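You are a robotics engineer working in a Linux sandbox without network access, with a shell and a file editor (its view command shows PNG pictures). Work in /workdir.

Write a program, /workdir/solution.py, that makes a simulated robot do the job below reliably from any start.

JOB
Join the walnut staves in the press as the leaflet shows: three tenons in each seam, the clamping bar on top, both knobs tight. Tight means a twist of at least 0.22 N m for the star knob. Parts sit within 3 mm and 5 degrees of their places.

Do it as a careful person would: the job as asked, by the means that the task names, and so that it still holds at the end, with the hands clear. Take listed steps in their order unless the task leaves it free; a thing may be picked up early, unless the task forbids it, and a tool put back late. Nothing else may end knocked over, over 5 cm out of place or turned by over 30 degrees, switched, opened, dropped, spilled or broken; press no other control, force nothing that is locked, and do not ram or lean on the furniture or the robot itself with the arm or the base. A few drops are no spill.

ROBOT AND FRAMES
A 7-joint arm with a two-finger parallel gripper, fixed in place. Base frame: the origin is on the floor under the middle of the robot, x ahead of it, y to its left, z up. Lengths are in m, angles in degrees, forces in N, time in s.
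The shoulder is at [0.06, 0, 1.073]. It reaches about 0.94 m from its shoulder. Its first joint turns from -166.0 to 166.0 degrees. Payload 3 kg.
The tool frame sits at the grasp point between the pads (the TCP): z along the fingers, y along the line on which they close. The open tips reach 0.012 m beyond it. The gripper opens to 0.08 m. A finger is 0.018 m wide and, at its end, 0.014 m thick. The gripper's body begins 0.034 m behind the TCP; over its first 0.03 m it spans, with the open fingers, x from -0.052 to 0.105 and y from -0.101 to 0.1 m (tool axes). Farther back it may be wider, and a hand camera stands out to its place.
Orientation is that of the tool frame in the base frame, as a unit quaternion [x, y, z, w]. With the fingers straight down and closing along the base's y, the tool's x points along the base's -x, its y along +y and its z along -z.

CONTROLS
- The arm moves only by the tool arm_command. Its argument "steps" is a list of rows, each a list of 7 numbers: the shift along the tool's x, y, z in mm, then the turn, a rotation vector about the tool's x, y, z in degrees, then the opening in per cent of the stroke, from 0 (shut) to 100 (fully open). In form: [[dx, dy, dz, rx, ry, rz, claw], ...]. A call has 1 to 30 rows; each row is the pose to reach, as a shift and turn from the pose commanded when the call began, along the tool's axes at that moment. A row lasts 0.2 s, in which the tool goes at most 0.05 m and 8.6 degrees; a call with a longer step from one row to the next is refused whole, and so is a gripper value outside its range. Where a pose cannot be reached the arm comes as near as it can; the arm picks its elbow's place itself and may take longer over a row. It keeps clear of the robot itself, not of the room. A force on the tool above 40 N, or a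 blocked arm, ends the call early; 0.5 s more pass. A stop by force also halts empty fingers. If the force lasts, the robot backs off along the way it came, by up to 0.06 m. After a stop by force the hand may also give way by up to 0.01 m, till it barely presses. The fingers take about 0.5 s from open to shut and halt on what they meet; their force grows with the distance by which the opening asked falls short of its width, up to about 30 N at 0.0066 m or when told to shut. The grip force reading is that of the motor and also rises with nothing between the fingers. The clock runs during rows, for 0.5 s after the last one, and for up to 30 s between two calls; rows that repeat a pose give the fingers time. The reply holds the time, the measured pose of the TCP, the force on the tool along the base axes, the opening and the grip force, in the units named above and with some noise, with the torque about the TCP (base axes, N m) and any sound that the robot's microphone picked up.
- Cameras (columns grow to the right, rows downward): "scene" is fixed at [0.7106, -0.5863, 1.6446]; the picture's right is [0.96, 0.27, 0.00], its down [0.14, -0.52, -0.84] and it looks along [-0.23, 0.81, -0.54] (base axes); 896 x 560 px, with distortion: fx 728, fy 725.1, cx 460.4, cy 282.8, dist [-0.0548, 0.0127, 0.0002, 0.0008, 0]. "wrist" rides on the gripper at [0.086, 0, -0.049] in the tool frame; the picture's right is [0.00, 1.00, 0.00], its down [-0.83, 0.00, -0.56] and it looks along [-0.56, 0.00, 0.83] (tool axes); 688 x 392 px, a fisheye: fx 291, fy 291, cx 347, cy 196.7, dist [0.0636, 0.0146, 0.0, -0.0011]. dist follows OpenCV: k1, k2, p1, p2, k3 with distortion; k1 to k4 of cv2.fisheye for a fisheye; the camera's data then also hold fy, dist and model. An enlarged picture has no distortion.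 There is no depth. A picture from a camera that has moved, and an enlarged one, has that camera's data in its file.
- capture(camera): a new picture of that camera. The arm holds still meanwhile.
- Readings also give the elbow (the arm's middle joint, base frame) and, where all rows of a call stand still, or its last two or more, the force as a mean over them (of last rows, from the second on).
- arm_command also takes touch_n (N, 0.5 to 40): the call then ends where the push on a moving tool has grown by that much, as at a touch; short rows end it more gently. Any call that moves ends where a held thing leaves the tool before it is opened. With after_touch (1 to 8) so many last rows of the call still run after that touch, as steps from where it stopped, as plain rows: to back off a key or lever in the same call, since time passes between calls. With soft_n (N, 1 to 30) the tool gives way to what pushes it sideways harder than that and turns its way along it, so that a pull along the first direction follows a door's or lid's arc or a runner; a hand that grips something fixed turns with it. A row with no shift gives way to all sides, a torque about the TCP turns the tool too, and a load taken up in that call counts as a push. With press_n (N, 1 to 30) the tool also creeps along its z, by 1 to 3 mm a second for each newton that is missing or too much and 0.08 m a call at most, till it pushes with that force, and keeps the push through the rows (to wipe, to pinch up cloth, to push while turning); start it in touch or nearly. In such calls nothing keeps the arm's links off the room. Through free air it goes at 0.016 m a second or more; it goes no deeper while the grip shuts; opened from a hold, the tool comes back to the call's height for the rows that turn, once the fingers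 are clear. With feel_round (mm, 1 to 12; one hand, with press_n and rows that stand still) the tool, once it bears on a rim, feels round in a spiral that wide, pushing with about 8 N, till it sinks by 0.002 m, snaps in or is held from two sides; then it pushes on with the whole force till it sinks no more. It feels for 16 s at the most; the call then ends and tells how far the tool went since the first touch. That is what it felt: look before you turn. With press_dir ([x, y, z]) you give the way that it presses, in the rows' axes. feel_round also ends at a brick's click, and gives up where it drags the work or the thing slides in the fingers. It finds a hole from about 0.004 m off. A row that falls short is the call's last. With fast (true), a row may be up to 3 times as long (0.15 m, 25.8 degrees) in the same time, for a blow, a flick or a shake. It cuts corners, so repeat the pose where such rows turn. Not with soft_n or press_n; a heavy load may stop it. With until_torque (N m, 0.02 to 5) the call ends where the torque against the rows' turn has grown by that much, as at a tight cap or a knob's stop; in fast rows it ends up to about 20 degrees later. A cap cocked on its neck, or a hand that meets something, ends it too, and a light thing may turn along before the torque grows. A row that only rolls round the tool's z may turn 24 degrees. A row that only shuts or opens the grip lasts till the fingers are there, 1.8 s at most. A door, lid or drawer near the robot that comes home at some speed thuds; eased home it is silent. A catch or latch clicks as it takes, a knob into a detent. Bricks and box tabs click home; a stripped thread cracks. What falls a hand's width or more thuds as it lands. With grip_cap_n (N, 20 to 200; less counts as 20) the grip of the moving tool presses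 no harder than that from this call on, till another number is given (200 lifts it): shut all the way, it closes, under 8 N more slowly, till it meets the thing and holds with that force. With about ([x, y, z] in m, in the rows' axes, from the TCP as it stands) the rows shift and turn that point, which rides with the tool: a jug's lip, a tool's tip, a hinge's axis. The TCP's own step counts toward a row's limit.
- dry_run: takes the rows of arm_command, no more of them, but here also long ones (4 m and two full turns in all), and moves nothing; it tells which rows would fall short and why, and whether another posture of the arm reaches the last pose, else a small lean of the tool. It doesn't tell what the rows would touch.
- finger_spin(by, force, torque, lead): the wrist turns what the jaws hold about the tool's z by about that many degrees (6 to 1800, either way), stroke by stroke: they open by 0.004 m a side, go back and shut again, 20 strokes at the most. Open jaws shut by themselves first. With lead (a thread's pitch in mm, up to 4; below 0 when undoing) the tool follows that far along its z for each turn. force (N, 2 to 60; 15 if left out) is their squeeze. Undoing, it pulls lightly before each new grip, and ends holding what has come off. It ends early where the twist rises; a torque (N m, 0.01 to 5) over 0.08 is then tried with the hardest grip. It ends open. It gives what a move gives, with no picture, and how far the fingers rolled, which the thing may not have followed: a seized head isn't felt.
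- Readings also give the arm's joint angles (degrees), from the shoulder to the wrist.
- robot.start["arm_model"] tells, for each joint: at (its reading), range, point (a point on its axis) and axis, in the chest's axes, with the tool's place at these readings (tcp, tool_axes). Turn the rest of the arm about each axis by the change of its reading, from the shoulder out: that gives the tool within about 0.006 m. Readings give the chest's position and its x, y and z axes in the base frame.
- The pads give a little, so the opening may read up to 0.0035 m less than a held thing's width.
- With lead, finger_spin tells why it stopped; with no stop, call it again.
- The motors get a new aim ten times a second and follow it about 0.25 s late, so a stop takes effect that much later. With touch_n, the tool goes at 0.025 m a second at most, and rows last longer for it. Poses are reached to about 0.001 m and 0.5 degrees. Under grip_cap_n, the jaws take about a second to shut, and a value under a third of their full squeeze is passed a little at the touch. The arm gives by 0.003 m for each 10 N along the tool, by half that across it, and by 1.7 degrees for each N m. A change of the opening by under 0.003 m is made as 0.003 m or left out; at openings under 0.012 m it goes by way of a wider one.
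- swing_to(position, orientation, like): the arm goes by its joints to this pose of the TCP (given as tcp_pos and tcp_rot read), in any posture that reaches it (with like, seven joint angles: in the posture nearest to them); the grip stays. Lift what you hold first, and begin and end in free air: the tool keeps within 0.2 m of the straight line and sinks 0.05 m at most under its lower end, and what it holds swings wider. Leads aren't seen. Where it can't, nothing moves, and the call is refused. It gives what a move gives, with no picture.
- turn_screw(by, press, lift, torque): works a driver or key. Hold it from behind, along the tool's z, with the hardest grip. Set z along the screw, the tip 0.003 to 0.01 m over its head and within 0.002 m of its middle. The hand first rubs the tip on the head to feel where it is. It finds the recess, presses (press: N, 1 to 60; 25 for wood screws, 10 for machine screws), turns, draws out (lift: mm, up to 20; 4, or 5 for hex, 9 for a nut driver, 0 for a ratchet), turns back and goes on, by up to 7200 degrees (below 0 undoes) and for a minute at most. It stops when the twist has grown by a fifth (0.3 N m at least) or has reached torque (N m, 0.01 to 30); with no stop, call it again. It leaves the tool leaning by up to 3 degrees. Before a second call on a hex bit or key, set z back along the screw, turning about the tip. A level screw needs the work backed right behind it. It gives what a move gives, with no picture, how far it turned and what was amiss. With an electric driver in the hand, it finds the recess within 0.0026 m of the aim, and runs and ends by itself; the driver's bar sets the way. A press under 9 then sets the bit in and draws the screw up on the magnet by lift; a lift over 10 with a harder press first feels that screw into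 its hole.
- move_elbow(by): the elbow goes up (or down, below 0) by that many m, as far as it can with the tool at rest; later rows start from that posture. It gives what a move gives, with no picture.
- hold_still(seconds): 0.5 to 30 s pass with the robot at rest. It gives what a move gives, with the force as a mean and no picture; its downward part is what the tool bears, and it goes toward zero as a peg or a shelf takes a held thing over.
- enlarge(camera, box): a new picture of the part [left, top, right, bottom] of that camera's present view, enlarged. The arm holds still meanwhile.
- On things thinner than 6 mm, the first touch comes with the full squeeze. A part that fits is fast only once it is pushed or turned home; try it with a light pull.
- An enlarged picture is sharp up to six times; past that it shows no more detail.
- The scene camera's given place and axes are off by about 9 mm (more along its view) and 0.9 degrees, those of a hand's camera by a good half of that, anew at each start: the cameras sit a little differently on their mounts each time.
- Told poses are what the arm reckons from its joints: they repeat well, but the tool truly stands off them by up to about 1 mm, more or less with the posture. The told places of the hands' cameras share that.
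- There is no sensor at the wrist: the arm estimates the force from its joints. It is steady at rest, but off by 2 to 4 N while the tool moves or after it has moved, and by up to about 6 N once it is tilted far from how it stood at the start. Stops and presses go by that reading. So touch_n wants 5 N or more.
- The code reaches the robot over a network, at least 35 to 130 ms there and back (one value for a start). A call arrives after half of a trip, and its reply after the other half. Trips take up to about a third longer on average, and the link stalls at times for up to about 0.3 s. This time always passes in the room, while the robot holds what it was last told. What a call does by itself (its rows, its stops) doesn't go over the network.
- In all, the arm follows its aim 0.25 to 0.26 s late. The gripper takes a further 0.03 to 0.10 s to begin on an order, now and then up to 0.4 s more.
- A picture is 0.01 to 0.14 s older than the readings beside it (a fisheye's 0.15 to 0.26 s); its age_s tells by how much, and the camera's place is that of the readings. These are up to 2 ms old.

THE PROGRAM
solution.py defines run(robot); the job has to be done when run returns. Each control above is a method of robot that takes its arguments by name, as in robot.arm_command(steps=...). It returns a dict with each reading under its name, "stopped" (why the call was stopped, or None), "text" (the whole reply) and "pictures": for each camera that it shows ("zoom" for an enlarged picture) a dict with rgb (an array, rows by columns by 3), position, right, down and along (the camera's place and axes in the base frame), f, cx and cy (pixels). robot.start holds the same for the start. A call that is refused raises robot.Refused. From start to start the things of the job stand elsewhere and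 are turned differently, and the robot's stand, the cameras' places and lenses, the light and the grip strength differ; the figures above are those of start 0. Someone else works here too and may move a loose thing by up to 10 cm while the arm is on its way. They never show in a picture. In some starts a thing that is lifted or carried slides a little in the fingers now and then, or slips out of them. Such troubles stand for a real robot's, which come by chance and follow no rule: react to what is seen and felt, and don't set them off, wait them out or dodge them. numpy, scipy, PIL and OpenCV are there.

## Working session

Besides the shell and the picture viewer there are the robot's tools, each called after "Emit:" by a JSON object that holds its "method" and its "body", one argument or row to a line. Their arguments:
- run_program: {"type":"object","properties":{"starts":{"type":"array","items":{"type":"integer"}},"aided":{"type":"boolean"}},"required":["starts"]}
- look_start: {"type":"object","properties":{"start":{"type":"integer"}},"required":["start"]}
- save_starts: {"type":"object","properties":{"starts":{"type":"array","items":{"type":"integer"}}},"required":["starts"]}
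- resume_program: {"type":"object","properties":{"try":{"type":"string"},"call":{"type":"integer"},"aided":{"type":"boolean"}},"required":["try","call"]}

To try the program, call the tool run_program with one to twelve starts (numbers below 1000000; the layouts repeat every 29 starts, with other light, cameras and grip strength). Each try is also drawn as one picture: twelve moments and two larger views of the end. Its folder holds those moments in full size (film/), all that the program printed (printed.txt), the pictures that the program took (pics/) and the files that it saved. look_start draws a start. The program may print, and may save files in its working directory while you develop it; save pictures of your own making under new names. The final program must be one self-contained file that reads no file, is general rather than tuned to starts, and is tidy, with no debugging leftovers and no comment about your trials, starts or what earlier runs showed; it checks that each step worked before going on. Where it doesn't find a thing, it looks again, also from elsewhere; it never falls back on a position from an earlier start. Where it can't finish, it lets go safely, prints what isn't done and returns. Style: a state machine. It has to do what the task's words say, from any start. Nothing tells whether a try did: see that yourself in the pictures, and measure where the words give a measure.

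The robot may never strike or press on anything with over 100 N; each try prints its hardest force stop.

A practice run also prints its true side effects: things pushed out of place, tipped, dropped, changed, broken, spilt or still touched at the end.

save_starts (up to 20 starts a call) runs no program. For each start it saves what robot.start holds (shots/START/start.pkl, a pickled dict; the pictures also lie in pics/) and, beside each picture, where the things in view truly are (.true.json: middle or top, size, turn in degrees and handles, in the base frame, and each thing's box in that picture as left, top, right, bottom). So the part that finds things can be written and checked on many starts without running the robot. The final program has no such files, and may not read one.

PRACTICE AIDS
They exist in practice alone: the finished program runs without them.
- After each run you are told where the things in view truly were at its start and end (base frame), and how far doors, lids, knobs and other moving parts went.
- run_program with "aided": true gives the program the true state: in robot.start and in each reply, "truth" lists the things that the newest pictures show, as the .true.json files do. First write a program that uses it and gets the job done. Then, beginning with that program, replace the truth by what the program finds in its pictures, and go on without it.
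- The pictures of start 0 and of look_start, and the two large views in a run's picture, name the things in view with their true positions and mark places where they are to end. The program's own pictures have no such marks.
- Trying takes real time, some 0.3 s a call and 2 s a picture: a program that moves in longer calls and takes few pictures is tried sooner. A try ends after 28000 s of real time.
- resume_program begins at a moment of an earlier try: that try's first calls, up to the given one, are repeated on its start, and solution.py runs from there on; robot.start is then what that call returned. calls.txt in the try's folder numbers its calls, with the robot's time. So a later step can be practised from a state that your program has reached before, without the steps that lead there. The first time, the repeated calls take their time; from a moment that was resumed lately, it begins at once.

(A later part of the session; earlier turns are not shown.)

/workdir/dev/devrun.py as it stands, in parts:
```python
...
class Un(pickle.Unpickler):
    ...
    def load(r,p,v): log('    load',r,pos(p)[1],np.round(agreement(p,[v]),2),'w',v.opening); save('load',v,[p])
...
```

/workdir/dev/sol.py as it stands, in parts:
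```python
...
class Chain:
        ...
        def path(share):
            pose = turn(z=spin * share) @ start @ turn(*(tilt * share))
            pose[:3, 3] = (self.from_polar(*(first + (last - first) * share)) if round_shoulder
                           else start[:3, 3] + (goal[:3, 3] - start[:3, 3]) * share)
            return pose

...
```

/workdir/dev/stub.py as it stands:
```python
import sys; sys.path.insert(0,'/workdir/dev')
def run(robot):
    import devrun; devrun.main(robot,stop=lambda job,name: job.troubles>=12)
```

Emit:
{"method": "run_program", "body": {
  "starts": [145,146,147,148,149,150,151,152,153,154,155,156]
}}

```text
start 145: the program ran to its end; ended at 1543 s after 621 calls; force stops 0; side effects: none; picture: runs/031_start145/film.png
truly, at the start (base frame, m): outer walnut stave middle [0.226, 0.735, 0.768], turned 49.0 degrees; small loose tenon middle [0.663, 0.354, 0.772], turned -43.0 degrees; small loose tenon middle [0.696, 0.389, 0.772], turned -43.0 degrees; small loose tenon middle [0.728, 0.424, 0.772], turned -43.0 degrees; inner walnut stave middle [0.079, 0.833, 0.768], turned 35.0 degrees; small loose tenon middle [0.694, 0.325, 0.772], turned -43.0 degrees; small loose tenon middle [0.727, 0.36, 0.772], turned -43.0 degrees; small loose tenon middle [0.759, 0.396, 0.772], turned -43.0 degrees; inner walnut stave middle [0.562, 0.358, 0.768], turned 41.0 degrees; small loose tenon middle [0.725, 0.297, 0.772], turned -43.0 degrees; small loose tenon middle [0.757, 0.332, 0.772], turned -43.0 degrees; small loose tenon middle [0.79, 0.367, 0.772], turned -43.0 degrees; outer walnut stave middle [0.193, 0.798, 0.768], turned 49.0 degrees; maple clamping bar middle [0.366, 0.494, 0.751], turned -48.0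 degrees; star knob middle [0.205, 0.531, 0.751], turned -28.0 degrees; star knob middle [0.387, 0.362, 0.751], turned 141.0 degrees
truly, at the end (base frame, m): outer walnut stave middle [0.426, 0.581, 0.786], turned -45.0 degrees; inner walnut stave middle [0.426, 0.582, 0.898], turned -45.0 degrees; inner walnut stave middle [0.427, 0.581, 0.842], turned -45.0 degrees; outer walnut stave middle [0.426, 0.583, 0.954], turned -45.0 degrees; maple clamping bar middle [0.424, 0.582, 0.993], turned 135.0 degrees; star knob middle [0.549, 0.458, 1.015], turned -31.0 degrees; star knob middle [0.303, 0.704, 1.015], turned -180.0 degrees
Trouble in state lift: the arm was stopped: stopped in row 6: the held thing left the tool; the commanded pose is now the measured one
Trouble in state carry: the arm was stopped: stopped in row 5: the held thing left the tool; the commanded pose is now the measured one
The panel is joined and both knobs are tight.

start 146: the program ran to its end; ended at 1368 s after 536 calls; force stops 0; side effects: none; picture: runs/031_start146/film.png
truly, at the start (base frame, m): outer walnut stave middle [0.503, 0.344, 0.768], turned -2.0 degrees; small loose tenon middle [0.531, -0.336, 0.772], turned -55.0 degrees; small loose tenon middle [0.571, -0.308, 0.772], turned -55.0 degrees; small loose tenon middle [0.61, -0.281, 0.772], turned -55.0 degrees; inner walnut stave middle [0.545, 0.509, 0.768], turned -13.0 degrees; small loose tenon middle [0.555, -0.37, 0.772], turned -55.0 degrees; small loose tenon middle [0.595, -0.343, 0.772], turned -55.0 degrees; small loose tenon middle [0.634, -0.315, 0.772], turned -55.0 degrees; inner walnut stave middle [0.627, -0.209, 0.768], turned 0.0 degrees; small loose tenon middle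 [0.58, -0.405, 0.772], turned -55.0 degrees; small loose tenon middle [0.619, -0.377, 0.772], turned -55.0 degrees; small loose tenon middle [0.658, -0.35, 0.772], turned -55.0 degrees; outer walnut stave middle [0.49, 0.418, 0.768], turned 5.0 degrees; maple clamping bar middle [0.467, 0.081, 0.751], turned -91.0 degrees; star knob middle [0.4, 0.216, 0.751], turned -140.0 degrees; star knob middle [0.375, 0.033, 0.751], turned -55.0 degrees
truly, at the end (base frame, m): outer walnut stave middle [0.562, 0.059, 0.786], turned -90.0 degrees; inner walnut stave middle [0.563, 0.06, 0.842], turned -90.0 degrees; inner walnut stave middle [0.563, 0.058, 0.898], turned 90.0 degrees; outer walnut stave middle [0.563, 0.059, 0.954], turned -90.0 degrees; maple clamping bar middle [0.563, 0.06, 0.993], turned -90.0 degrees; star knob middle [0.562, 0.234, 1.015], turned -60.0 degrees; star knob middle [0.562, -0.114, 1.015], turned -64.0 degrees
The panel is joined and both knobs are tight.

start 147: the program ran to its end; ended at 980 s after 480 calls; force stops 0; side effects: none; picture: runs/031_start147/film.png
truly, at the start (base frame, m): outer walnut stave middle [0.146, 0.58, 0.768], turned -130.0 degrees; small loose tenon middle [0.595, 0.166, 0.772], turned -41.0 degrees; small loose tenon middle [0.626, 0.202, 0.772], turned -41.0 degrees; small loose tenon middle [0.658, 0.239, 0.772], turned -41.0 degrees; inner walnut stave middle [0.033, 0.674, 0.768], turned 51.0 degrees; small loose tenon middle [0.627, 0.139, 0.772], turned -41.0 degrees; small loose tenon middle [0.658, 0.175, 0.772], turned -41.0 degrees; small loose tenon middle [0.689, 0.211, 0.772], turned -41.0 degrees; inner walnut stave middle [0.558, 0.25, 0.768], turned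 43.0 degrees; small loose tenon middle [0.659, 0.111, 0.772], turned -41.0 degrees; small loose tenon middle [0.69, 0.147, 0.772], turned -41.0 degrees; small loose tenon middle [0.721, 0.184, 0.772], turned -41.0 degrees; outer walnut stave middle [0.099, 0.631, 0.768], turned 46.0 degrees; maple clamping bar middle [0.288, 0.35, 0.751], turned -48.0 degrees; star knob middle [0.17, 0.355, 0.751], turned 113.0 degrees; star knob middle [0.488, 0.079, 0.751], turned -58.0 degrees
truly, at the end (base frame, m): outer walnut stave middle [0.355, 0.44, 0.786], turned 135.0 degrees; inner walnut stave middle [0.356, 0.439, 0.842], turned -45.0 degrees; inner walnut stave middle [0.356, 0.44, 0.898], turned -45.0 degrees; outer walnut stave middle [0.355, 0.44, 0.954], turned -45.0 degrees; maple clamping bar middle [0.356, 0.44, 0.993], turned -45.0 degrees; star knob middle [0.17, 0.355, 0.751], turned 113.0 degrees; star knob middle [0.232, 0.563, 1.021], turned -56.0 degrees; leaflet middle [0.311, 0.827, 0.873], turned -40.0 degrees
Trouble in state run_down: the knob does not spin: the arm has no room for the strokes
Trouble in state survey: there is no free way for the hand
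Trouble in state survey: there is no free way for the hand
Trouble in state survey: there is no free way for the hand
Trouble in state survey: there is no free way for the hand
Trouble in state survey: there is no free way for the hand
Trouble in state survey: there is no free way for the hand
Trouble in state survey: there is no free way for the hand
Trouble in state survey: there is no free way for the hand
Trouble in state survey: there is no free way for the hand
Trouble in state survey: there is no free way for the hand
Trouble in state survey: there is no free way for the hand
Trouble in state survey: there is no free way for the hand
Trouble in state survey: there is no free way for the hand
Trouble in state survey: there is no free way for the hand
Trouble in state survey: there is no free way for the hand
Trouble in state survey: there is no free way for the hand
Trouble in state survey: there is no free way for the hand
Trouble in state survey: there is no free way for the hand
Trouble in state survey: there is no free way for the hand
Trouble in state survey: there is no free way for the hand
Trouble in state survey: there is no free way for the hand
Trouble in state survey: there is no free way for the hand
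Trouble in state survey: there is no free way for the hand
Trouble in state survey: there is no free way for the hand
Trouble in state survey: there is no free way for the hand
Trouble in state survey: there is no free way for the hand
Trouble in state survey: there is no free way for the hand
Trouble in state survey: there is no free way for the hand
Trouble in state survey: there is no free way for the hand
Trouble in state survey: there is no free way for the hand
Trouble in state retire: there is no free way for the hand
Not fitted: knob
The knobs are not tight.

start 148: the program ran to its end; ended at 1415 s after 562 calls; force stops 0; side effects: none; picture: runs/031_start148/film.png
truly, at the start (base frame, m): outer walnut stave middle [0.155, 0.672, 0.768], turned 44.0 degrees; small loose tenon middle [0.592, 0.225, 0.772], turned -49.0 degrees; small loose tenon middle [0.628, 0.257, 0.772], turned -49.0 degrees; small loose tenon middle [0.664, 0.289, 0.772], turned -49.0 degrees; inner walnut stave middle [0.027, 0.822, 0.768], turned 46.0 degrees; small loose tenon middle [0.62, 0.194, 0.772], turned -49.0 degrees; small loose tenon middle [0.656, 0.226, 0.772], turned -49.0 degrees; small loose tenon middle [0.692, 0.257, 0.772], turned -49.0 degrees; inner walnut stave middle [0.597, 0.348, 0.768], turned 53.0 degrees; small loose tenon middle [0.648, 0.162, 0.772], turned -49.0 degrees; small loose tenon middle [0.684, 0.194, 0.772], turned -49.0 degrees; small loose tenon middle [0.72, 0.226, 0.772], turned -49.0 degrees; outer walnut stave middle [0.094, 0.742, 0.768], turned 43.0 degrees; maple clamping bar middle [0.29, 0.473, 0.751], turned -44.0 degrees; star knob middle [0.332, 0.736, 0.751], turned 84.0 degrees; star knob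 middle [0.269, 0.401, 0.751], turned 20.0 degrees
truly, at the end (base frame, m): outer walnut stave middle [0.39, 0.546, 0.786], turned -45.0 degrees; inner walnut stave middle [0.391, 0.547, 0.898], turned -45.0 degrees; inner walnut stave middle [0.391, 0.547, 0.842], turned 135.0 degrees; outer walnut stave middle [0.391, 0.547, 0.954], turned -45.0 degrees; maple clamping bar middle [0.389, 0.546, 0.993], turned -45.0 degrees; star knob middle [0.513, 0.423, 1.015], turned 27.0 degrees; star knob middle [0.267, 0.669, 1.015], turned 59.0 degrees
The panel is joined and both knobs are tight.

start 149: the program ran to its end; ended at 1450 s after 598 calls; force stops 0; side effects: none; picture: runs/031_start149/film.png
truly, at the start (base frame, m): outer walnut stave middle [0.121, 0.706, 0.768], turned 38.0 degrees; small loose tenon middle [0.527, 0.196, 0.772], turned -18.0 degrees; small loose tenon middle [0.541, 0.242, 0.772], turned -18.0 degrees; small loose tenon middle [0.556, 0.288, 0.772], turned -18.0 degrees; inner walnut stave middle [-0.022, 0.798, 0.768], turned 38.0 degrees; small loose tenon middle [0.567, 0.184, 0.772], turned -18.0 degrees; small loose tenon middle [0.582, 0.229, 0.772], turned -18.0 degrees; small loose tenon middle [0.596, 0.275, 0.772], turned -18.0 degrees; inner walnut stave middle [0.509, 0.372, 0.768], turned 57.0 degrees; small loose tenon middle [0.607, 0.171, 0.772], turned -18.0 degrees; small loose tenon middle [0.622, 0.217, 0.772], turned -18.0 degrees; small loose tenon middle [0.636, 0.262, 0.772], turned -18.0 degrees; outer walnut stave middle [0.065, 0.752, 0.768], turned 41.0 degrees; maple clamping bar middle [0.242, 0.481, 0.751], turned -45.0 degrees; star knob middle [0.277, 0.325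, 0.751], turned -59.0 degrees; star knob middle [0.181, 0.452, 0.751], turned -9.0 degrees
truly, at the end (base frame, m): outer walnut stave middle [0.319, 0.547, 0.786], turned -45.0 degrees; inner walnut stave middle [0.319, 0.547, 0.842], turned -45.0 degrees; inner walnut stave middle [0.32, 0.547, 0.898], turned -45.0 degrees; outer walnut stave middle [0.32, 0.547, 0.954], turned -45.0 degrees; maple clamping bar middle [0.319, 0.546, 0.993], turned 135.0 degrees; star knob middle [0.443, 0.423, 1.015], turned -43.0 degrees; star knob middle [0.196, 0.669, 1.015], turned 103.0 degrees
Trouble in state tighten: the knob does not spin: it turns too hard, or the strokes slip, at about 0.28 N m
The panel is joined and both knobs are tight.

start 150: the program ran to its end; ended at 1416 s after 579 calls; force stops 0; side effects: none; picture: runs/031_start150/film.png
truly, at the start (base frame, m): outer walnut stave middle [0.485, 0.262, 0.768], turned -2.0 degrees; small loose tenon middle [0.535, -0.277, 0.772], turned -103.0 degrees; small loose tenon middle [0.581, -0.288, 0.772], turned -103.0 degrees; small loose tenon middle [0.628, -0.299, 0.772], turned -103.0 degrees; inner walnut stave middle [0.541, 0.484, 0.768], turned -21.0 degrees; small loose tenon middle [0.525, -0.318, 0.772], turned -103.0 degrees; small loose tenon middle [0.572, -0.329, 0.772], turned -103.0 degrees; small loose tenon middle [0.618, -0.34, 0.772], turned -103.0 degrees; inner walnut stave middle [0.47, -0.215, 0.768], turned -2.0 degrees; small loose tenon middle [0.515, -0.359, 0.772], turned -103.0 degrees; small loose tenon middle [0.562, -0.37, 0.772], turned -103.0 degrees; small loose tenon middle [0.609, -0.381, 0.772], turned -103.0 degrees; outer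 walnut stave middle [0.525, 0.344, 0.768], turned 6.0 degrees; maple clamping bar middle [0.472, 0.028, 0.751], turned -88.0 degrees; star knob middle [0.371, 0.057, 0.751], turned -173.0 degrees; star knob middle [0.398, -0.141, 0.751], turned 24.0 degrees
truly, at the end (base frame, m): outer walnut stave middle [0.562, 0.009, 0.786], turned -90.0 degrees; inner walnut stave middle [0.562, 0.01, 0.842], turned -90.0 degrees; inner walnut stave middle [0.563, 0.01, 0.898], turned 90.0 degrees; outer walnut stave middle [0.563, 0.009, 0.954], turned -90.0 degrees; maple clamping bar middle [0.562, 0.01, 0.993], turned 90.0 degrees; star knob middle [0.562, 0.184, 1.015], turned -120.0 degrees; star knob middle [0.562, -0.164, 1.015], turned 9.0 degrees
The panel is joined and both knobs are tight.

start 151: the program ran to its end; ended at 1319 s after 490 calls; force stops 0; side effects: none; picture: runs/031_start151/film.png
truly, at the start (base frame, m): outer walnut stave middle [0.062, 0.65, 0.768], turned 49.0 degrees; small loose tenon middle [0.375, 0.191, 0.772], turned -42.0 degrees; small loose tenon middle [0.407, 0.226, 0.772], turned -42.0 degrees; small loose tenon middle [0.439, 0.262, 0.772], turned -42.0 degrees; inner walnut stave middle [-0.075, 0.819, 0.768], turned -117.0 degrees; small loose tenon middle [0.406, 0.163, 0.772], turned -42.0 degrees; small loose tenon middle [0.438, 0.198, 0.772], turned -42.0 degrees; small loose tenon middle [0.47, 0.234, 0.772], turned -42.0 degrees; inner walnut stave middle [0.68, 0.189, 0.768], turned -140.0 degrees; small loose tenon middle [0.438, 0.135, 0.772], turned -42.0 degrees; small loose tenon middle [0.47, 0.17, 0.772], turned -42.0 degrees; small loose tenon middle [0.502, 0.206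, 0.772], turned -42.0 degrees; outer walnut stave middle [0.005, 0.719, 0.768], turned 46.0 degrees; maple clamping bar middle [0.197, 0.456, 0.751], turned -45.0 degrees; star knob middle [0.22, 0.346, 0.751], turned -57.0 degrees; star knob middle [0.144, 0.396, 0.751], turned -124.0 degrees
truly, at the end (base frame, m): outer walnut stave middle [0.285, 0.511, 0.786], turned -45.0 degrees; inner walnut stave middle [0.285, 0.511, 0.898], turned 135.0 degrees; inner walnut stave middle [0.284, 0.512, 0.842], turned -45.0 degrees; outer walnut stave middle [0.285, 0.511, 0.954], turned -45.0 degrees; maple clamping bar middle [0.285, 0.511, 0.993], turned 135.0 degrees; star knob middle [0.161, 0.634, 1.015], turned 45.0 degrees; star knob middle [0.407, 0.387, 1.015], turned -109.0 degrees
The panel is joined and both knobs are tight.

start 152: the program ran to its end; ended at 1356 s after 528 calls; force stops 0; side effects: none; picture: runs/031_start152/film.png
truly, at the start (base frame, m): outer walnut stave middle [0.18, 0.58, 0.768], turned 40.0 degrees; small loose tenon middle [0.587, 0.106, 0.772], turned -39.0 degrees; small loose tenon middle [0.618, 0.143, 0.772], turned -39.0 degrees; small loose tenon middle [0.648, 0.181, 0.772], turned -39.0 degrees; inner walnut stave middle [0.068, 0.751, 0.768], turned 76.0 degrees; small loose tenon middle [0.62, 0.08, 0.772], turned -39.0 degrees; small loose tenon middle [0.65, 0.117, 0.772], turned -39.0 degrees; small loose tenon middle [0.681, 0.154, 0.772], turned -39.0 degrees; inner walnut stave middle [0.554, 0.213, 0.768], turned 36.0 degrees; small loose tenon middle [0.653, 0.053, 0.772], turned -39.0 degrees; small loose tenon middle [0.683, 0.091, 0.772], turned -39.0 degrees;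 small loose tenon middle [0.713, 0.128, 0.772], turned -39.0 degrees; outer walnut stave middle [0.129, 0.62, 0.768], turned 47.0 degrees; maple clamping bar middle [0.306, 0.346, 0.751], turned -48.0 degrees; star knob middle [0.389, 0.605, 0.751], turned -10.0 degrees; star knob middle [0.522, 0.501, 0.751], turned -104.0 degrees
truly, at the end (base frame, m): outer walnut stave middle [0.426, 0.44, 0.786], turned -45.0 degrees; inner walnut stave middle [0.425, 0.441, 0.898], turned -45.0 degrees; inner walnut stave middle [0.426, 0.441, 0.842], turned -45.0 degrees; outer walnut stave middle [0.426, 0.441, 0.954], turned -45.0 degrees; maple clamping bar middle [0.425, 0.441, 0.993], turned -45.0 degrees; star knob middle [0.549, 0.317, 1.015], turned -69.0 degrees; star knob middle [0.303, 0.563, 1.015], turned 85.0 degrees
The panel is joined and both knobs are tight.

start 153: the program ran to its end; ended at 1448 s after 555 calls; force stops 0; side effects: none; picture: runs/031_start153/film.png
truly, at the start (base frame, m): outer walnut stave middle [0.242, 0.626, 0.768], turned 44.0 degrees; small loose tenon middle [0.614, 0.171, 0.772], turned -49.0 degrees; small loose tenon middle [0.65, 0.203, 0.772], turned -49.0 degrees; small loose tenon middle [0.687, 0.234, 0.772], turned -49.0 degrees; inner walnut stave middle [0.051, 0.785, 0.768], turned -153.0 degrees; small loose tenon middle [0.642, 0.139, 0.772], turned -49.0 degrees; small loose tenon middle [0.678, 0.171, 0.772], turned -49.0 degrees; small loose tenon middle [0.714, 0.202, 0.772], turned -49.0 degrees; inner walnut stave middle [0.585, 0.25, 0.768], turned 39.0 degrees; small loose tenon middle [0.669, 0.108, 0.772], turned -49.0 degrees; small loose tenon middle [0.705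, 0.139, 0.772], turned -49.0 degrees; small loose tenon middle [0.742, 0.171, 0.772], turned -49.0 degrees; outer walnut stave middle [0.204, 0.706, 0.768], turned 59.0 degrees; maple clamping bar middle [0.361, 0.412, 0.751], turned -44.0 degrees; star knob middle [0.344, 0.308, 0.751], turned -163.0 degrees; star knob middle [0.609, 0.601, 0.751], turned 105.0 degrees
truly, at the end (base frame, m): outer walnut stave middle [0.462, 0.475, 0.786], turned -45.0 degrees; inner walnut stave middle [0.461, 0.476, 0.898], turned 135.0 degrees; inner walnut stave middle [0.461, 0.476, 0.842], turned -45.0 degrees; outer walnut stave middle [0.462, 0.475, 0.954], turned -45.0 degrees; maple clamping bar middle [0.462, 0.475, 0.993], turned -45.0 degrees; star knob middle [0.338, 0.598, 1.015], turned -105.0 degrees; star knob middle [0.584, 0.352, 1.015], turned 39.0 degrees
Trouble in state seat: the last outer stave does not go down into its seat
The panel is joined and both knobs are tight.

start 154: the program ran to its end; ended at 1297 s after 498 calls; force stops 0; side effects: none; picture: runs/031_start154/film.png
truly, at the start (base frame, m): outer walnut stave middle [0.769, -0.407, 0.768], turned -136.0 degrees; small loose tenon middle [0.239, -0.52, 0.772], turned -132.0 degrees; small loose tenon middle [0.275, -0.552, 0.772], turned -132.0 degrees; small loose tenon middle [0.311, -0.584, 0.772], turned -132.0 degrees; inner walnut stave middle [0.953, -0.02, 0.768], turned 156.0 degrees; small loose tenon middle [0.211, -0.552, 0.772], turned -132.0 degrees; small loose tenon middle [0.247, -0.584, 0.772], turned -132.0 degrees; small loose tenon middle [0.283, -0.616, 0.772], turned -132.0 degrees; inner walnut stave middle [0.407, -0.554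, 0.768], turned -30.0 degrees; small loose tenon middle [0.183, -0.583, 0.772], turned -132.0 degrees; small loose tenon middle [0.219, -0.615, 0.772], turned -132.0 degrees; small loose tenon middle [0.255, -0.647, 0.772], turned -132.0 degrees; outer walnut stave middle [0.808, -0.12, 0.768], turned -52.0 degrees; maple clamping bar middle [0.557, -0.288, 0.751], turned -133.0 degrees; star knob middle [0.654, -0.084, 0.751], turned 90.0 degrees; star knob middle [0.516, -0.236, 0.751], turned 52.0 degrees
truly, at the end (base frame, m): outer walnut stave middle [0.617, -0.391, 0.786], turned -135.0 degrees; inner walnut stave middle [0.617, -0.391, 0.898], turned 45.0 degrees; inner walnut stave middle [0.617, -0.391, 0.842], turned 45.0 degrees; outer walnut stave middle [0.617, -0.39, 0.954], turned -135.0 degrees; maple clamping bar middle [0.617, -0.389, 0.993], turned -135.0 degrees; star knob middle [0.74, -0.267, 1.015], turned 126.0 degrees; star knob middle [0.494, -0.513, 1.015], turned 57.0 degrees
The panel is joined and both knobs are tight.

start 155: the program ran to its end; ended at 1549 s after 627 calls; force stops 0; side effects: none; picture: runs/031_start155/film.png
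truly, at the start (base frame, m): outer walnut stave middle [0.643, 0.333, 0.768], turned -1.0 degrees; small loose tenon middle [0.673, -0.283, 0.772], turned -104.0 degrees; small loose tenon middle [0.72, -0.295, 0.772], turned -104.0 degrees; small loose tenon middle [0.767, -0.306, 0.772], turned -104.0 degrees; inner walnut stave middle [0.637, 0.533, 0.768], turned -160.0 degrees; small loose tenon middle [0.663, -0.324, 0.772], turned -104.0 degrees; small loose tenon middle [0.71, -0.335, 0.772], turned -104.0 degrees; small loose tenon middle [0.757, -0.347, 0.772], turned -104.0 degrees; inner walnut stave middle [0.642, -0.206, 0.768], turned -2.0 degrees; small loose tenon middle [0.653, -0.365, 0.772], turned -104.0 degrees; small loose tenon middle [0.7, -0.376, 0.772], turned -104.0 degrees; small loose tenon middle [0.747, -0.388, 0.772], turned -104.0 degrees; outer walnut stave middle [0.616, 0.422, 0.768], turned 5.0 degrees; maple clamping bar middle [0.556, 0.078, 0.751], turned -92.0 degrees; star knob middle [0.47, 0.16, 0.751], turned -40.0 degrees; star knob middle [0.544, -0.353, 0.751], turned -142.0 degrees
truly, at the end (base frame, m): outer walnut stave middle [0.662, 0.06, 0.786], turned -90.0 degrees; inner walnut stave middle [0.662, 0.06, 0.842], turned 90.0 degrees; inner walnut stave middle [0.662, 0.06, 0.898], turned -90.0 degrees; outer walnut stave middle [0.662, 0.059, 0.954], turned -91.0 degrees; maple clamping bar middle [0.663, 0.06, 0.993], turned -90.0 degrees; star knob middle [0.662, -0.114, 1.015], turned -55.0 degrees; star knob middle [0.662, 0.234, 1.015], turned -123.0 degrees
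Trouble in state seat: the last outer stave does not go down into its seat
The panel is joined and both knobs are tight.

start 156: the program ran to its end; ended at 1785 s after 732 calls; force stops 1, the hardest at 41 N; side effects: none; picture: runs/031_start156/film.png
truly, at the start (base frame, m): outer walnut stave middle [0.199, 0.707, 0.768], turned 49.0 degrees; small loose tenon middle [0.633, 0.353, 0.772], turned -47.0 degrees; small loose tenon middle [0.668, 0.385, 0.772], turned -47.0 degrees; small loose tenon middle [0.703, 0.418, 0.772], turned -47.0 degrees; inner walnut stave middle [0.069, 0.842, 0.768], turned 24.0 degrees; small loose tenon middle [0.661, 0.322, 0.772], turned -47.0 degrees; small loose tenon middle [0.696, 0.354, 0.772], turned -47.0 degrees; small loose tenon middle [0.732, 0.387, 0.772], turned -47.0 degrees; inner walnut stave middle [0.578, 0.398, 0.768], turned 48.0 degrees; small loose tenon middle [0.69, 0.291, 0.772], turned -47.0 degrees; small loose tenon middle [0.725, 0.323, 0.772], turned -47.0 degrees; small loose tenon middle [0.76, 0.356, 0.772], turned -47.0 degrees; outer walnut stave middle [0.14, 0.756, 0.768], turned 42.0 degrees; maple clamping bar middle [0.355, 0.51, 0.751], turned -44.0 degrees; star knob middle [0.456, 0.73, 0.751], turned -178.0 degrees; star knob middle [0.36, 0.368, 0.751], turned -36.0 degrees
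truly, at the end (base frame, m): outer walnut stave middle [0.426, 0.581, 0.786], turned -45.0 degrees; inner walnut stave middle [0.425, 0.582, 0.898], turned -45.0 degrees; inner walnut stave middle [0.426, 0.581, 0.842], turned -45.0 degrees; outer walnut stave middle [0.425, 0.582, 0.954], turned -45.0 degrees; maple clamping bar middle [0.425, 0.582, 0.993], turned 135.0 degrees; star knob middle [0.303, 0.704, 1.015], turned -120.0 degrees; star knob middle [0.549, 0.458, 1.015], turned -41.0 degrees
Trouble in state carry: the arm was stopped: stopped in row 20: the held thing left the tool; the commanded pose is now the measured one
Trouble in state seat: the last outer stave does not go down into its seat
Trouble in state run_down: the knob does not spin: it turns too hard, or the strokes slip, at about 0.09 N m
The panel is joined and both knobs are tight.
```

```bash
cd /workdir; ls runs/031_start147; tail -22 runs/031_start147/calls.txt | cut -c1-420
```

```text
calls.txt
film
film.png
pics
printed.txt
solution.py
459 957.5 s arm_command
460 958.5 s arm_command
461 959.6 s arm_command
462 960.6 s arm_command
463 961.8 s arm_command
464 962.8 s arm_command
465 963.9 s arm_command
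466 964.9 s arm_command
467 966.0 s arm_command
468 967.0 s arm_command
469 968.2 s arm_command
470 969.2 s arm_command
471 970.3 s arm_command
472 971.3 s arm_command
473 972.5 s arm_command
474 973.5 s arm_command
475 974.6 s arm_command
476 975.6 s arm_command
477 976.7 s arm_command
478 977.7 s arm_command
479 978.9 s arm_command
480 979.9 s arm_command
```

View /workdir/runs/031_start147/film.png

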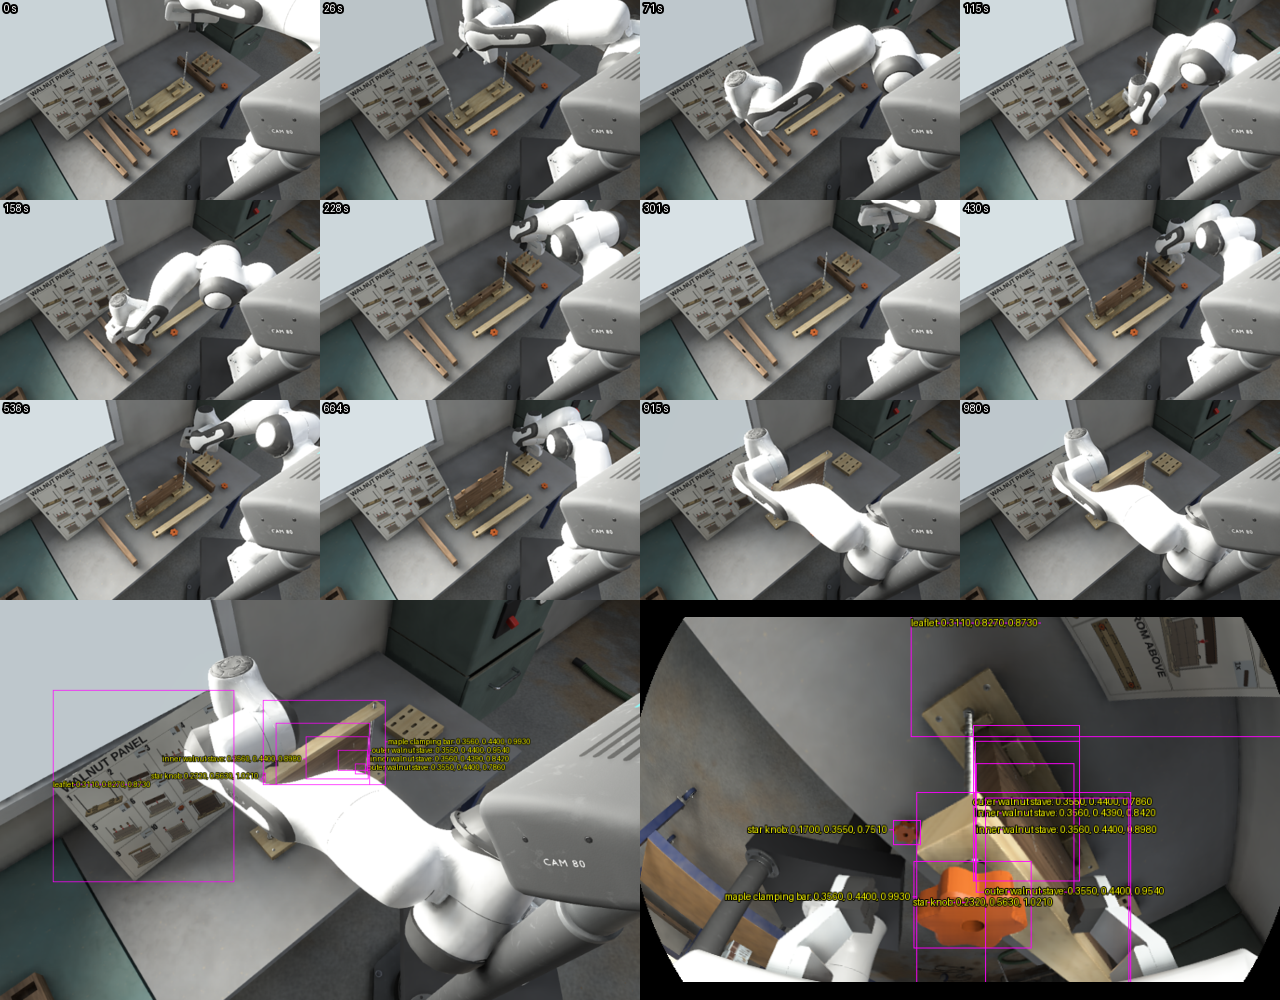

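```bash
cd /workdir && grep -n -B8 -A4 finger_spin runs/031_start147/calls.txt | cut -c1-100; cp solution.py dev/solution_031.py; ls runs/031_start147/pics | tail -3; cat > solution.py <<'E'
def run(robot):
    s=robot.start
    print(s['text'][:900])
    print(s.get('arm_model'))
E
python3 - <<'E'
import sys,glob,pickle; sys.path.insert(0,'dev')
import numpy as np
for f in sorted(glob.glob('runs/02[78]_*/rec.pkl'))[:20]:
    C=pickle.load(open(f,'rb'))[1]; prev=None; out=[]
    for n,kw,c in C:
        if n=='finger_spin' and isinstance(c,dict): out.append((np.round(np.array(prev['joint angles'])[[2,6]]).astype(int).tolist(),np.round(np.array(c['joint angles'])[[2,6]]).astype(int).tolist()))
        if isinstance(c,dict) and c.get('joint angles'): prev=c
    print(f[5:18],' '.join(f'{a[0]},{a[1]}>{b[0]},{b[1]}' for a,b in out))
E
```

```text
412-412 858.0 s enlarge
413-413 862.7 s arm_command
414-414 862.8 s enlarge
415-415 867.0 s arm_command
416-416 869.2 s arm_command
417-417 871.1 s arm_command
418-418 872.3 s arm_command
419-419 873.1 s arm_command
420:420 915.4 s finger_spin
421-421 916.6 s arm_command
422-422 917.6 s arm_command
423-423 918.7 s arm_command
424-424 919.7 s arm_command
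458_zoom.png
461_zoom.json
461_zoom.png
027_start100/ 6,-23>10,26 10,26>8,73 -9,-25>0,23 0,23>4,71 -3,-50>-3,-99 14,-45>20,-52
027_start101/ 13,-30>26,20 26,20>27,69 -23,-7>6,40 6,40>15,88 10,-92>15,36 33,-50>38,-61
027_start102/ -7,-29>20,24 20,24>24,73 14,-33>19,15 19,15>22,64 17,-55>19,-90 2,-51>21,-14
027_start103/ -26,-36>-9,16 -9,16>11,69 -16,-33>9,18 9,18>14,67 18,-54>24,-88 2,-54>9,48
027_start104/ 
027_start105/ 3,-4>8,44 8,44>8,92 -31,-12>-12,36 -12,36>-6,84 -14,-96>-10,-67 9,-88>12,-65
027_start106/ 2,-7>5,42 5,42>3,91 -5,-12>-7,36 -7,36>-10,84 -6,-96>-9,31 11,-88>6,15
027_start107/ 
028_start115/ -17,-13>5,42 5,42>5,91 -21,-12>-1,40 -1,40>0,89 0,-92>13,-58 2,-90>18,-61
028_start116/ -9,-36>9,18 9,18>7,66 -27,-39>1,10 1,10>5,58 0,-62>13,-40 0,-56>1,51
028_start119/ 
028_start120/ -18,-31>12,26 12,26>14,74 -13,-28>11,23 11,23>16,71 20,-48>28,-100 3,-49>23,-36
028_start123/ -29,-14>-16,37 -16,37>9,90 -33,-16>-26,33 -26,33>-36,80 -26,-99>-10,46 12,-90>25,-51 -19,-76>-18,-76 -3,-46>-3,-46
028_start125/ -5,-8>-13,38 -13,38>-21,85 -16,-39>-22,7 -22,7>-28,54 -13,-62>-15,-37 4,-88>3,-67
028_start127/ -3,-35>10,18 10,18>8,67 -10,-34>6,19 6,19>6,67 0,-54>14,-42 2,-56>2,49
028_start128/ -15,-30>2,20 2,20>2,68 -15,-27>-4,20 -4,20>-2,69 -1,-50>3,-98 16,-48>20,-54
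028_start131/ -4,-28>20,25 20,25>24,74 14,-32>20,16 20,16>22,64 16,-57>18,-97 5,-50>28,-58
028_start139/ -4,-8>8,44 8,44>6,92 -10,-13>3,38 3,38>2,87 0,-92>-2,42 3,-88>6,15
028_start142/ -8,-36>17,18 17,18>19,67 -11,-8>7,42 7,42>11,90 17,-89>14,40 4,-56>11,45
028_start143/ -15,-10>9,40 9,40>10,88 -18,-10>2,43 2,43>5,92 21,-86>22,-58 0,-94>16,-61
```

Emit:
{"method": "resume_program", "body": {
  "try": "031_start147",
  "call": 420
}}

```text
start 147: the program ran to its end; ended at 915 s after 0 calls; force stops 0; side effects: pn knob1 is still touched; picture: runs/032_start147/film.png
truly, at the start (base frame, m): outer walnut stave middle [0.146, 0.58, 0.768], turned -130.0 degrees; small loose tenon middle [0.595, 0.166, 0.772], turned -41.0 degrees; small loose tenon middle [0.626, 0.202, 0.772], turned -41.0 degrees; small loose tenon middle [0.658, 0.239, 0.772], turned -41.0 degrees; inner walnut stave middle [0.033, 0.674, 0.768], turned 51.0 degrees; small loose tenon middle [0.627, 0.139, 0.772], turned -41.0 degrees; small loose tenon middle [0.658, 0.175, 0.772], turned -41.0 degrees; small loose tenon middle [0.689, 0.211, 0.772], turned -41.0 degrees; inner walnut stave middle [0.558, 0.25, 0.768], turned 43.0 degrees; small loose tenon middle [0.659, 0.111, 0.772], turned -41.0 degrees; small loose tenon middle [0.69, 0.147, 0.772], turned -41.0 degrees; small loose tenon middle [0.721, 0.184, 0.772], turned -41.0 degrees; outer walnut stave middle [0.099, 0.631, 0.768], turned 46.0 degrees; maple clamping bar middle [0.288, 0.35, 0.751], turned -48.0 degrees; star knob middle [0.17, 0.355, 0.751], turned 113.0 degrees; star knob middle [0.488, 0.079, 0.751], turned -58.0 degrees
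truly, at the end (base frame, m): outer walnut stave middle [0.355, 0.44, 0.786], turned 135.0 degrees; inner walnut stave middle [0.356, 0.439, 0.842], turned -45.0 degrees; inner walnut stave middle [0.356, 0.44, 0.898], turned -45.0 degrees; outer walnut stave middle [0.355, 0.44, 0.954], turned -45.0 degrees; maple clamping bar middle [0.356, 0.44, 0.993], turned -45.0 degrees; star knob middle [0.17, 0.355, 0.751], turned 113.0 degrees; star knob middle [0.232, 0.563, 1.021], turned -56.0 degrees; leaflet middle [0.311, 0.827, 0.873], turned -40.0 degrees
time_s: 915.4
tcp_pos: [0.2322, 0.5632, 1.0286]
tcp_rot: [0.641, 0.768, 0.001, -0.005]
force: [0.1, 1.4, 1.5]
moment: [-0.18, 0.15, 0.0]
width: 0.0405
grasp_force: 17.9
joint angles: [144.1, 50.3, -88.9, 109.5, 52.8, 77.0, 119.1]
elbow: [-0.09, 0.21, 1.2741]
chest position: [-0.0001, 0.0, 1.0731]
chest axes: [[1.0, 0.0, 0.0], [0.0, 1.0, 0.0], [0.0, 0.0, 1.0]]
fingers rolled: 340.0
strokes: 9
stopped: the arm has no room for the strokes
{'at': [39.49, -14.14, 1.77, 114.69, 0.43, 79.42, 41.26], 'range': [[-164.0, 164.0], [-99.0, 99.0], [-164.0, 164.0], [6.0, 174.0], [-164.0, 164.0], [-33.0, 179.0], [-209.0, 119.0]], 'point': [[0.06, 0.0, 0.0], [0.06, 0.0, 0.0], [0.0004, -0.0491, 0.3064], [0.0605, 0.0037, 0.3266], [0.3559, 0.2624, 0.3373], [0.3559, 0.2624, 0.3373], [0.4222, 0.3203, 0.2304]], 'axis': [[0.0, 0.0, 1.0], [-0.636, 0.7717, 0.0], [-0.1885, -0.1554, 0.9697], [-0.6587, 0.7524, -0.0075], [0.7406, 0.6466, -0.1831], [-0.6577, 0.7533, -0.0001], [0.0004, 0.0002, -1.0]], 'slides': [False, False, False, False, False, False, False], 'tcp': [0.4222, 0.3203, 0.1304], 'tool_axes': [[-1.0, 0.0024, -0.0004], [0.0024, 1.0, 0.0002], [0.0004, 0.0002, -1.0]]}
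```

```bash
cd /workdir && cp dev/stub.py solution.py
```

```text
(no output)
```

Emit:
{"method": "run_program", "body": {
  "starts": [147,149,153,155,156]
}}

```text
start 147: the program ran to its end; ended at 1464 s after 575 calls; force stops 0; side effects: none; picture: runs/033_start147/film.png
truly, at the start (base frame, m): outer walnut stave middle [0.146, 0.58, 0.768], turned -130.0 degrees; small loose tenon middle [0.595, 0.166, 0.772], turned -41.0 degrees; small loose tenon middle [0.626, 0.202, 0.772], turned -41.0 degrees; small loose tenon middle [0.658, 0.239, 0.772], turned -41.0 degrees; inner walnut stave middle [0.033, 0.674, 0.768], turned 51.0 degrees; small loose tenon middle [0.627, 0.139, 0.772], turned -41.0 degrees; small loose tenon middle [0.658, 0.175, 0.772], turned -41.0 degrees; small loose tenon middle [0.689, 0.211, 0.772], turned -41.0 degrees; inner walnut stave middle [0.558, 0.25, 0.768], turned 43.0 degrees; small loose tenon middle [0.659, 0.111, 0.772], turned -41.0 degrees; small loose tenon middle [0.69, 0.147, 0.772], turned -41.0 degrees; small loose tenon middle [0.721, 0.184, 0.772], turned -41.0 degrees; outer walnut stave middle [0.099, 0.631, 0.768], turned 46.0 degrees; maple clamping bar middle [0.288, 0.35, 0.751], turned -48.0 degrees; star knob middle [0.17, 0.355, 0.751], turned 113.0 degrees; star knob middle [0.488, 0.079, 0.751], turned -58.0 degrees
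truly, at the end (base frame, m): outer walnut stave middle [0.356, 0.44, 0.786], turned 135.0 degrees; inner walnut stave middle [0.357, 0.439, 0.842], turned -45.0 degrees; inner walnut stave middle [0.357, 0.439, 0.898], turned -45.0 degrees; outer walnut stave middle [0.357, 0.44, 0.954], turned -45.0 degrees; maple clamping bar middle [0.355, 0.441, 0.993], turned -45.0 degrees; star knob middle [0.478, 0.317, 1.015], turned 104.0 degrees; star knob middle [0.232, 0.563, 1.015], turned 31.0 degrees
Trouble in state carry: the arm was stopped: stopped in row 4: the held thing left the tool; the commanded pose is now the measured one
Trouble in state lift: the arm was stopped: stopped in row 6: the held thing left the tool; the commanded pose is now the measured one
The panel is joined and both knobs are tight.
real 1056s, of that in calls 917s, 575 calls
sim time 1464.1

start 149: the program ran to its end; ended at 1347 s after 538 calls; force stops 0; side effects: none; picture: runs/033_start149/film.png
truly, at the start (base frame, m): outer walnut stave middle [0.121, 0.706, 0.768], turned 38.0 degrees; small loose tenon middle [0.527, 0.196, 0.772], turned -18.0 degrees; small loose tenon middle [0.541, 0.242, 0.772], turned -18.0 degrees; small loose tenon middle [0.556, 0.288, 0.772], turned -18.0 degrees; inner walnut stave middle [-0.022, 0.798, 0.768], turned 38.0 degrees; small loose tenon middle [0.567, 0.184, 0.772], turned -18.0 degrees; small loose tenon middle [0.582, 0.229, 0.772], turned -18.0 degrees; small loose tenon middle [0.596, 0.275, 0.772], turned -18.0 degrees; inner walnut stave middle [0.509, 0.372, 0.768], turned 57.0 degrees; small loose tenon middle [0.607, 0.171, 0.772], turned -18.0 degrees; small loose tenon middle [0.622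, 0.217, 0.772], turned -18.0 degrees; small loose tenon middle [0.636, 0.262, 0.772], turned -18.0 degrees; outer walnut stave middle [0.065, 0.752, 0.768], turned 41.0 degrees; maple clamping bar middle [0.242, 0.481, 0.751], turned -45.0 degrees; star knob middle [0.277, 0.325, 0.751], turned -59.0 degrees; star knob middle [0.181, 0.452, 0.751], turned -9.0 degrees
truly, at the end (base frame, m): outer walnut stave middle [0.319, 0.547, 0.786], turned -45.0 degrees; inner walnut stave middle [0.32, 0.546, 0.898], turned -45.0 degrees; inner walnut stave middle [0.319, 0.547, 0.842], turned -45.0 degrees; outer walnut stave middle [0.319, 0.547, 0.954], turned -45.0 degrees; maple clamping bar middle [0.319, 0.547, 0.993], turned 135.0 degrees; star knob middle [0.443, 0.423, 1.015], turned -46.0 degrees; star knob middle [0.196, 0.669, 1.015], turned 101.0 degrees
The panel is joined and both knobs are tight.
real 1012s, of that in calls 880s, 538 calls
sim time 1346.9

start 153: the program ran to its end; ended at 1481 s after 579 calls; force stops 1, the hardest at 43 N; side effects: none; picture: runs/033_start153/film.png
truly, at the start (base frame, m): outer walnut stave middle [0.242, 0.626, 0.768], turned 44.0 degrees; small loose tenon middle [0.614, 0.171, 0.772], turned -49.0 degrees; small loose tenon middle [0.65, 0.203, 0.772], turned -49.0 degrees; small loose tenon middle [0.687, 0.234, 0.772], turned -49.0 degrees; inner walnut stave middle [0.051, 0.785, 0.768], turned -153.0 degrees; small loose tenon middle [0.642, 0.139, 0.772], turned -49.0 degrees; small loose tenon middle [0.678, 0.171, 0.772], turned -49.0 degrees; small loose tenon middle [0.714, 0.202, 0.772], turned -49.0 degrees; inner walnut stave middle [0.585, 0.25, 0.768],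 turned 39.0 degrees; small loose tenon middle [0.669, 0.108, 0.772], turned -49.0 degrees; small loose tenon middle [0.705, 0.139, 0.772], turned -49.0 degrees; small loose tenon middle [0.742, 0.171, 0.772], turned -49.0 degrees; outer walnut stave middle [0.204, 0.706, 0.768], turned 59.0 degrees; maple clamping bar middle [0.361, 0.412, 0.751], turned -44.0 degrees; star knob middle [0.344, 0.308, 0.751], turned -163.0 degrees; star knob middle [0.609, 0.601, 0.751], turned 105.0 degrees
truly, at the end (base frame, m): outer walnut stave middle [0.462, 0.475, 0.786], turned -45.0 degrees; inner walnut stave middle [0.461, 0.474, 0.898], turned 135.0 degrees; inner walnut stave middle [0.462, 0.474, 0.842], turned -45.0 degrees; outer walnut stave middle [0.461, 0.475, 0.954], turned -45.0 degrees; maple clamping bar middle [0.462, 0.475, 0.993], turned -45.0 degrees; star knob middle [0.584, 0.352, 1.015], turned -129.0 degrees; star knob middle [0.338, 0.598, 1.015], turned 89.0 degrees
Trouble in state lift: the arm was stopped: stopped in row 5: the held thing left the tool; the commanded pose is now the measured one
The panel is joined and both knobs are tight.
real 1075s, of that in calls 920s, 579 calls
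sim time 1480.9

start 155: the program ran to its end; ended at 1343 s after 532 calls; force stops 0; side effects: none; picture: runs/033_start155/film.png
truly, at the start (base frame, m): outer walnut stave middle [0.643, 0.333, 0.768], turned -1.0 degrees; small loose tenon middle [0.673, -0.283, 0.772], turned -104.0 degrees; small loose tenon middle [0.72, -0.295, 0.772], turned -104.0 degrees; small loose tenon middle [0.767, -0.306, 0.772], turned -104.0 degrees; inner walnut stave middle [0.637, 0.533, 0.768], turned -160.0 degrees; small loose tenon middle [0.663, -0.324, 0.772], turned -104.0 degrees; small loose tenon middle [0.71, -0.335, 0.772], turned -104.0 degrees; small loose tenon middle [0.757, -0.347, 0.772], turned -104.0 degrees; inner walnut stave middle [0.642, -0.206, 0.768], turned -2.0 degrees; small loose tenon middle [0.653, -0.365, 0.772], turned -104.0 degrees; small loose tenon middle [0.7, -0.376, 0.772], turned -104.0 degrees; small loose tenon middle [0.747, -0.388, 0.772], turned -104.0 degrees; outer walnut stave middle [0.616, 0.422, 0.768], turned 5.0 degrees; maple clamping bar middle [0.556, 0.078, 0.751], turned -92.0 degrees; star knob middle [0.47, 0.16, 0.751], turned -40.0 degrees; star knob middle [0.544, -0.353, 0.751], turned -142.0 degrees
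truly, at the end (base frame, m): outer walnut stave middle [0.662, 0.059, 0.786], turned -90.0 degrees; inner walnut stave middle [0.662, 0.059, 0.842], turned 90.0 degrees; inner walnut stave middle [0.662, 0.059, 0.898], turned -90.0 degrees; outer walnut stave middle [0.662, 0.06, 0.954], turned -90.0 degrees; maple clamping bar middle [0.663, 0.06, 0.993], turned -90.0 degrees; star knob middle [0.662, -0.114, 1.015], turned -58.0 degrees; star knob middle [0.662, 0.234, 1.015], turned -125.0 degrees
The panel is joined and both knobs are tight.
real 982s, of that in calls 867s, 532 calls
sim time 1342.5

start 156: the program ran to its end; ended at 1452 s after 590 calls; force stops 0; side effects: none; picture: runs/033_start156/film.png
truly, at the start (base frame, m): outer walnut stave middle [0.199, 0.707, 0.768], turned 49.0 degrees; small loose tenon middle [0.633, 0.353, 0.772], turned -47.0 degrees; small loose tenon middle [0.668, 0.385, 0.772], turned -47.0 degrees; small loose tenon middle [0.703, 0.418, 0.772], turned -47.0 degrees; inner walnut stave middle [0.069, 0.842, 0.768], turned 24.0 degrees; small loose tenon middle [0.661, 0.322, 0.772], turned -47.0 degrees; small loose tenon middle [0.696, 0.354, 0.772], turned -47.0 degrees; small loose tenon middle [0.732, 0.387, 0.772], turned -47.0 degrees; inner walnut stave middle [0.578, 0.398, 0.768], turned 48.0 degrees; small loose tenon middle [0.69, 0.291, 0.772], turned -47.0 degrees; small loose tenon middle [0.725, 0.323, 0.772], turned -47.0 degrees; small loose tenon middle [0.76, 0.356, 0.772], turned -47.0 degrees; outer walnut stave middle [0.14, 0.756, 0.768], turned 42.0 degrees; maple clamping bar middle [0.355, 0.51, 0.751], turned -44.0 degrees; star knob middle [0.456,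 0.73, 0.751], turned -178.0 degrees; star knob middle [0.36, 0.368, 0.751], turned -36.0 degrees
truly, at the end (base frame, m): outer walnut stave middle [0.426, 0.582, 0.786], turned -45.0 degrees; inner walnut stave middle [0.427, 0.581, 0.898], turned -45.0 degrees; inner walnut stave middle [0.426, 0.582, 0.842], turned -45.0 degrees; outer walnut stave middle [0.426, 0.581, 0.954], turned -45.0 degrees; maple clamping bar middle [0.426, 0.582, 0.993], turned 135.0 degrees; star knob middle [0.303, 0.704, 1.015], turned -107.0 degrees; star knob middle [0.549, 0.458, 1.015], turned -44.0 degrees
The panel is joined and both knobs are tight.
real 1083s, of that in calls 936s, 590 calls
sim time 1451.7
```

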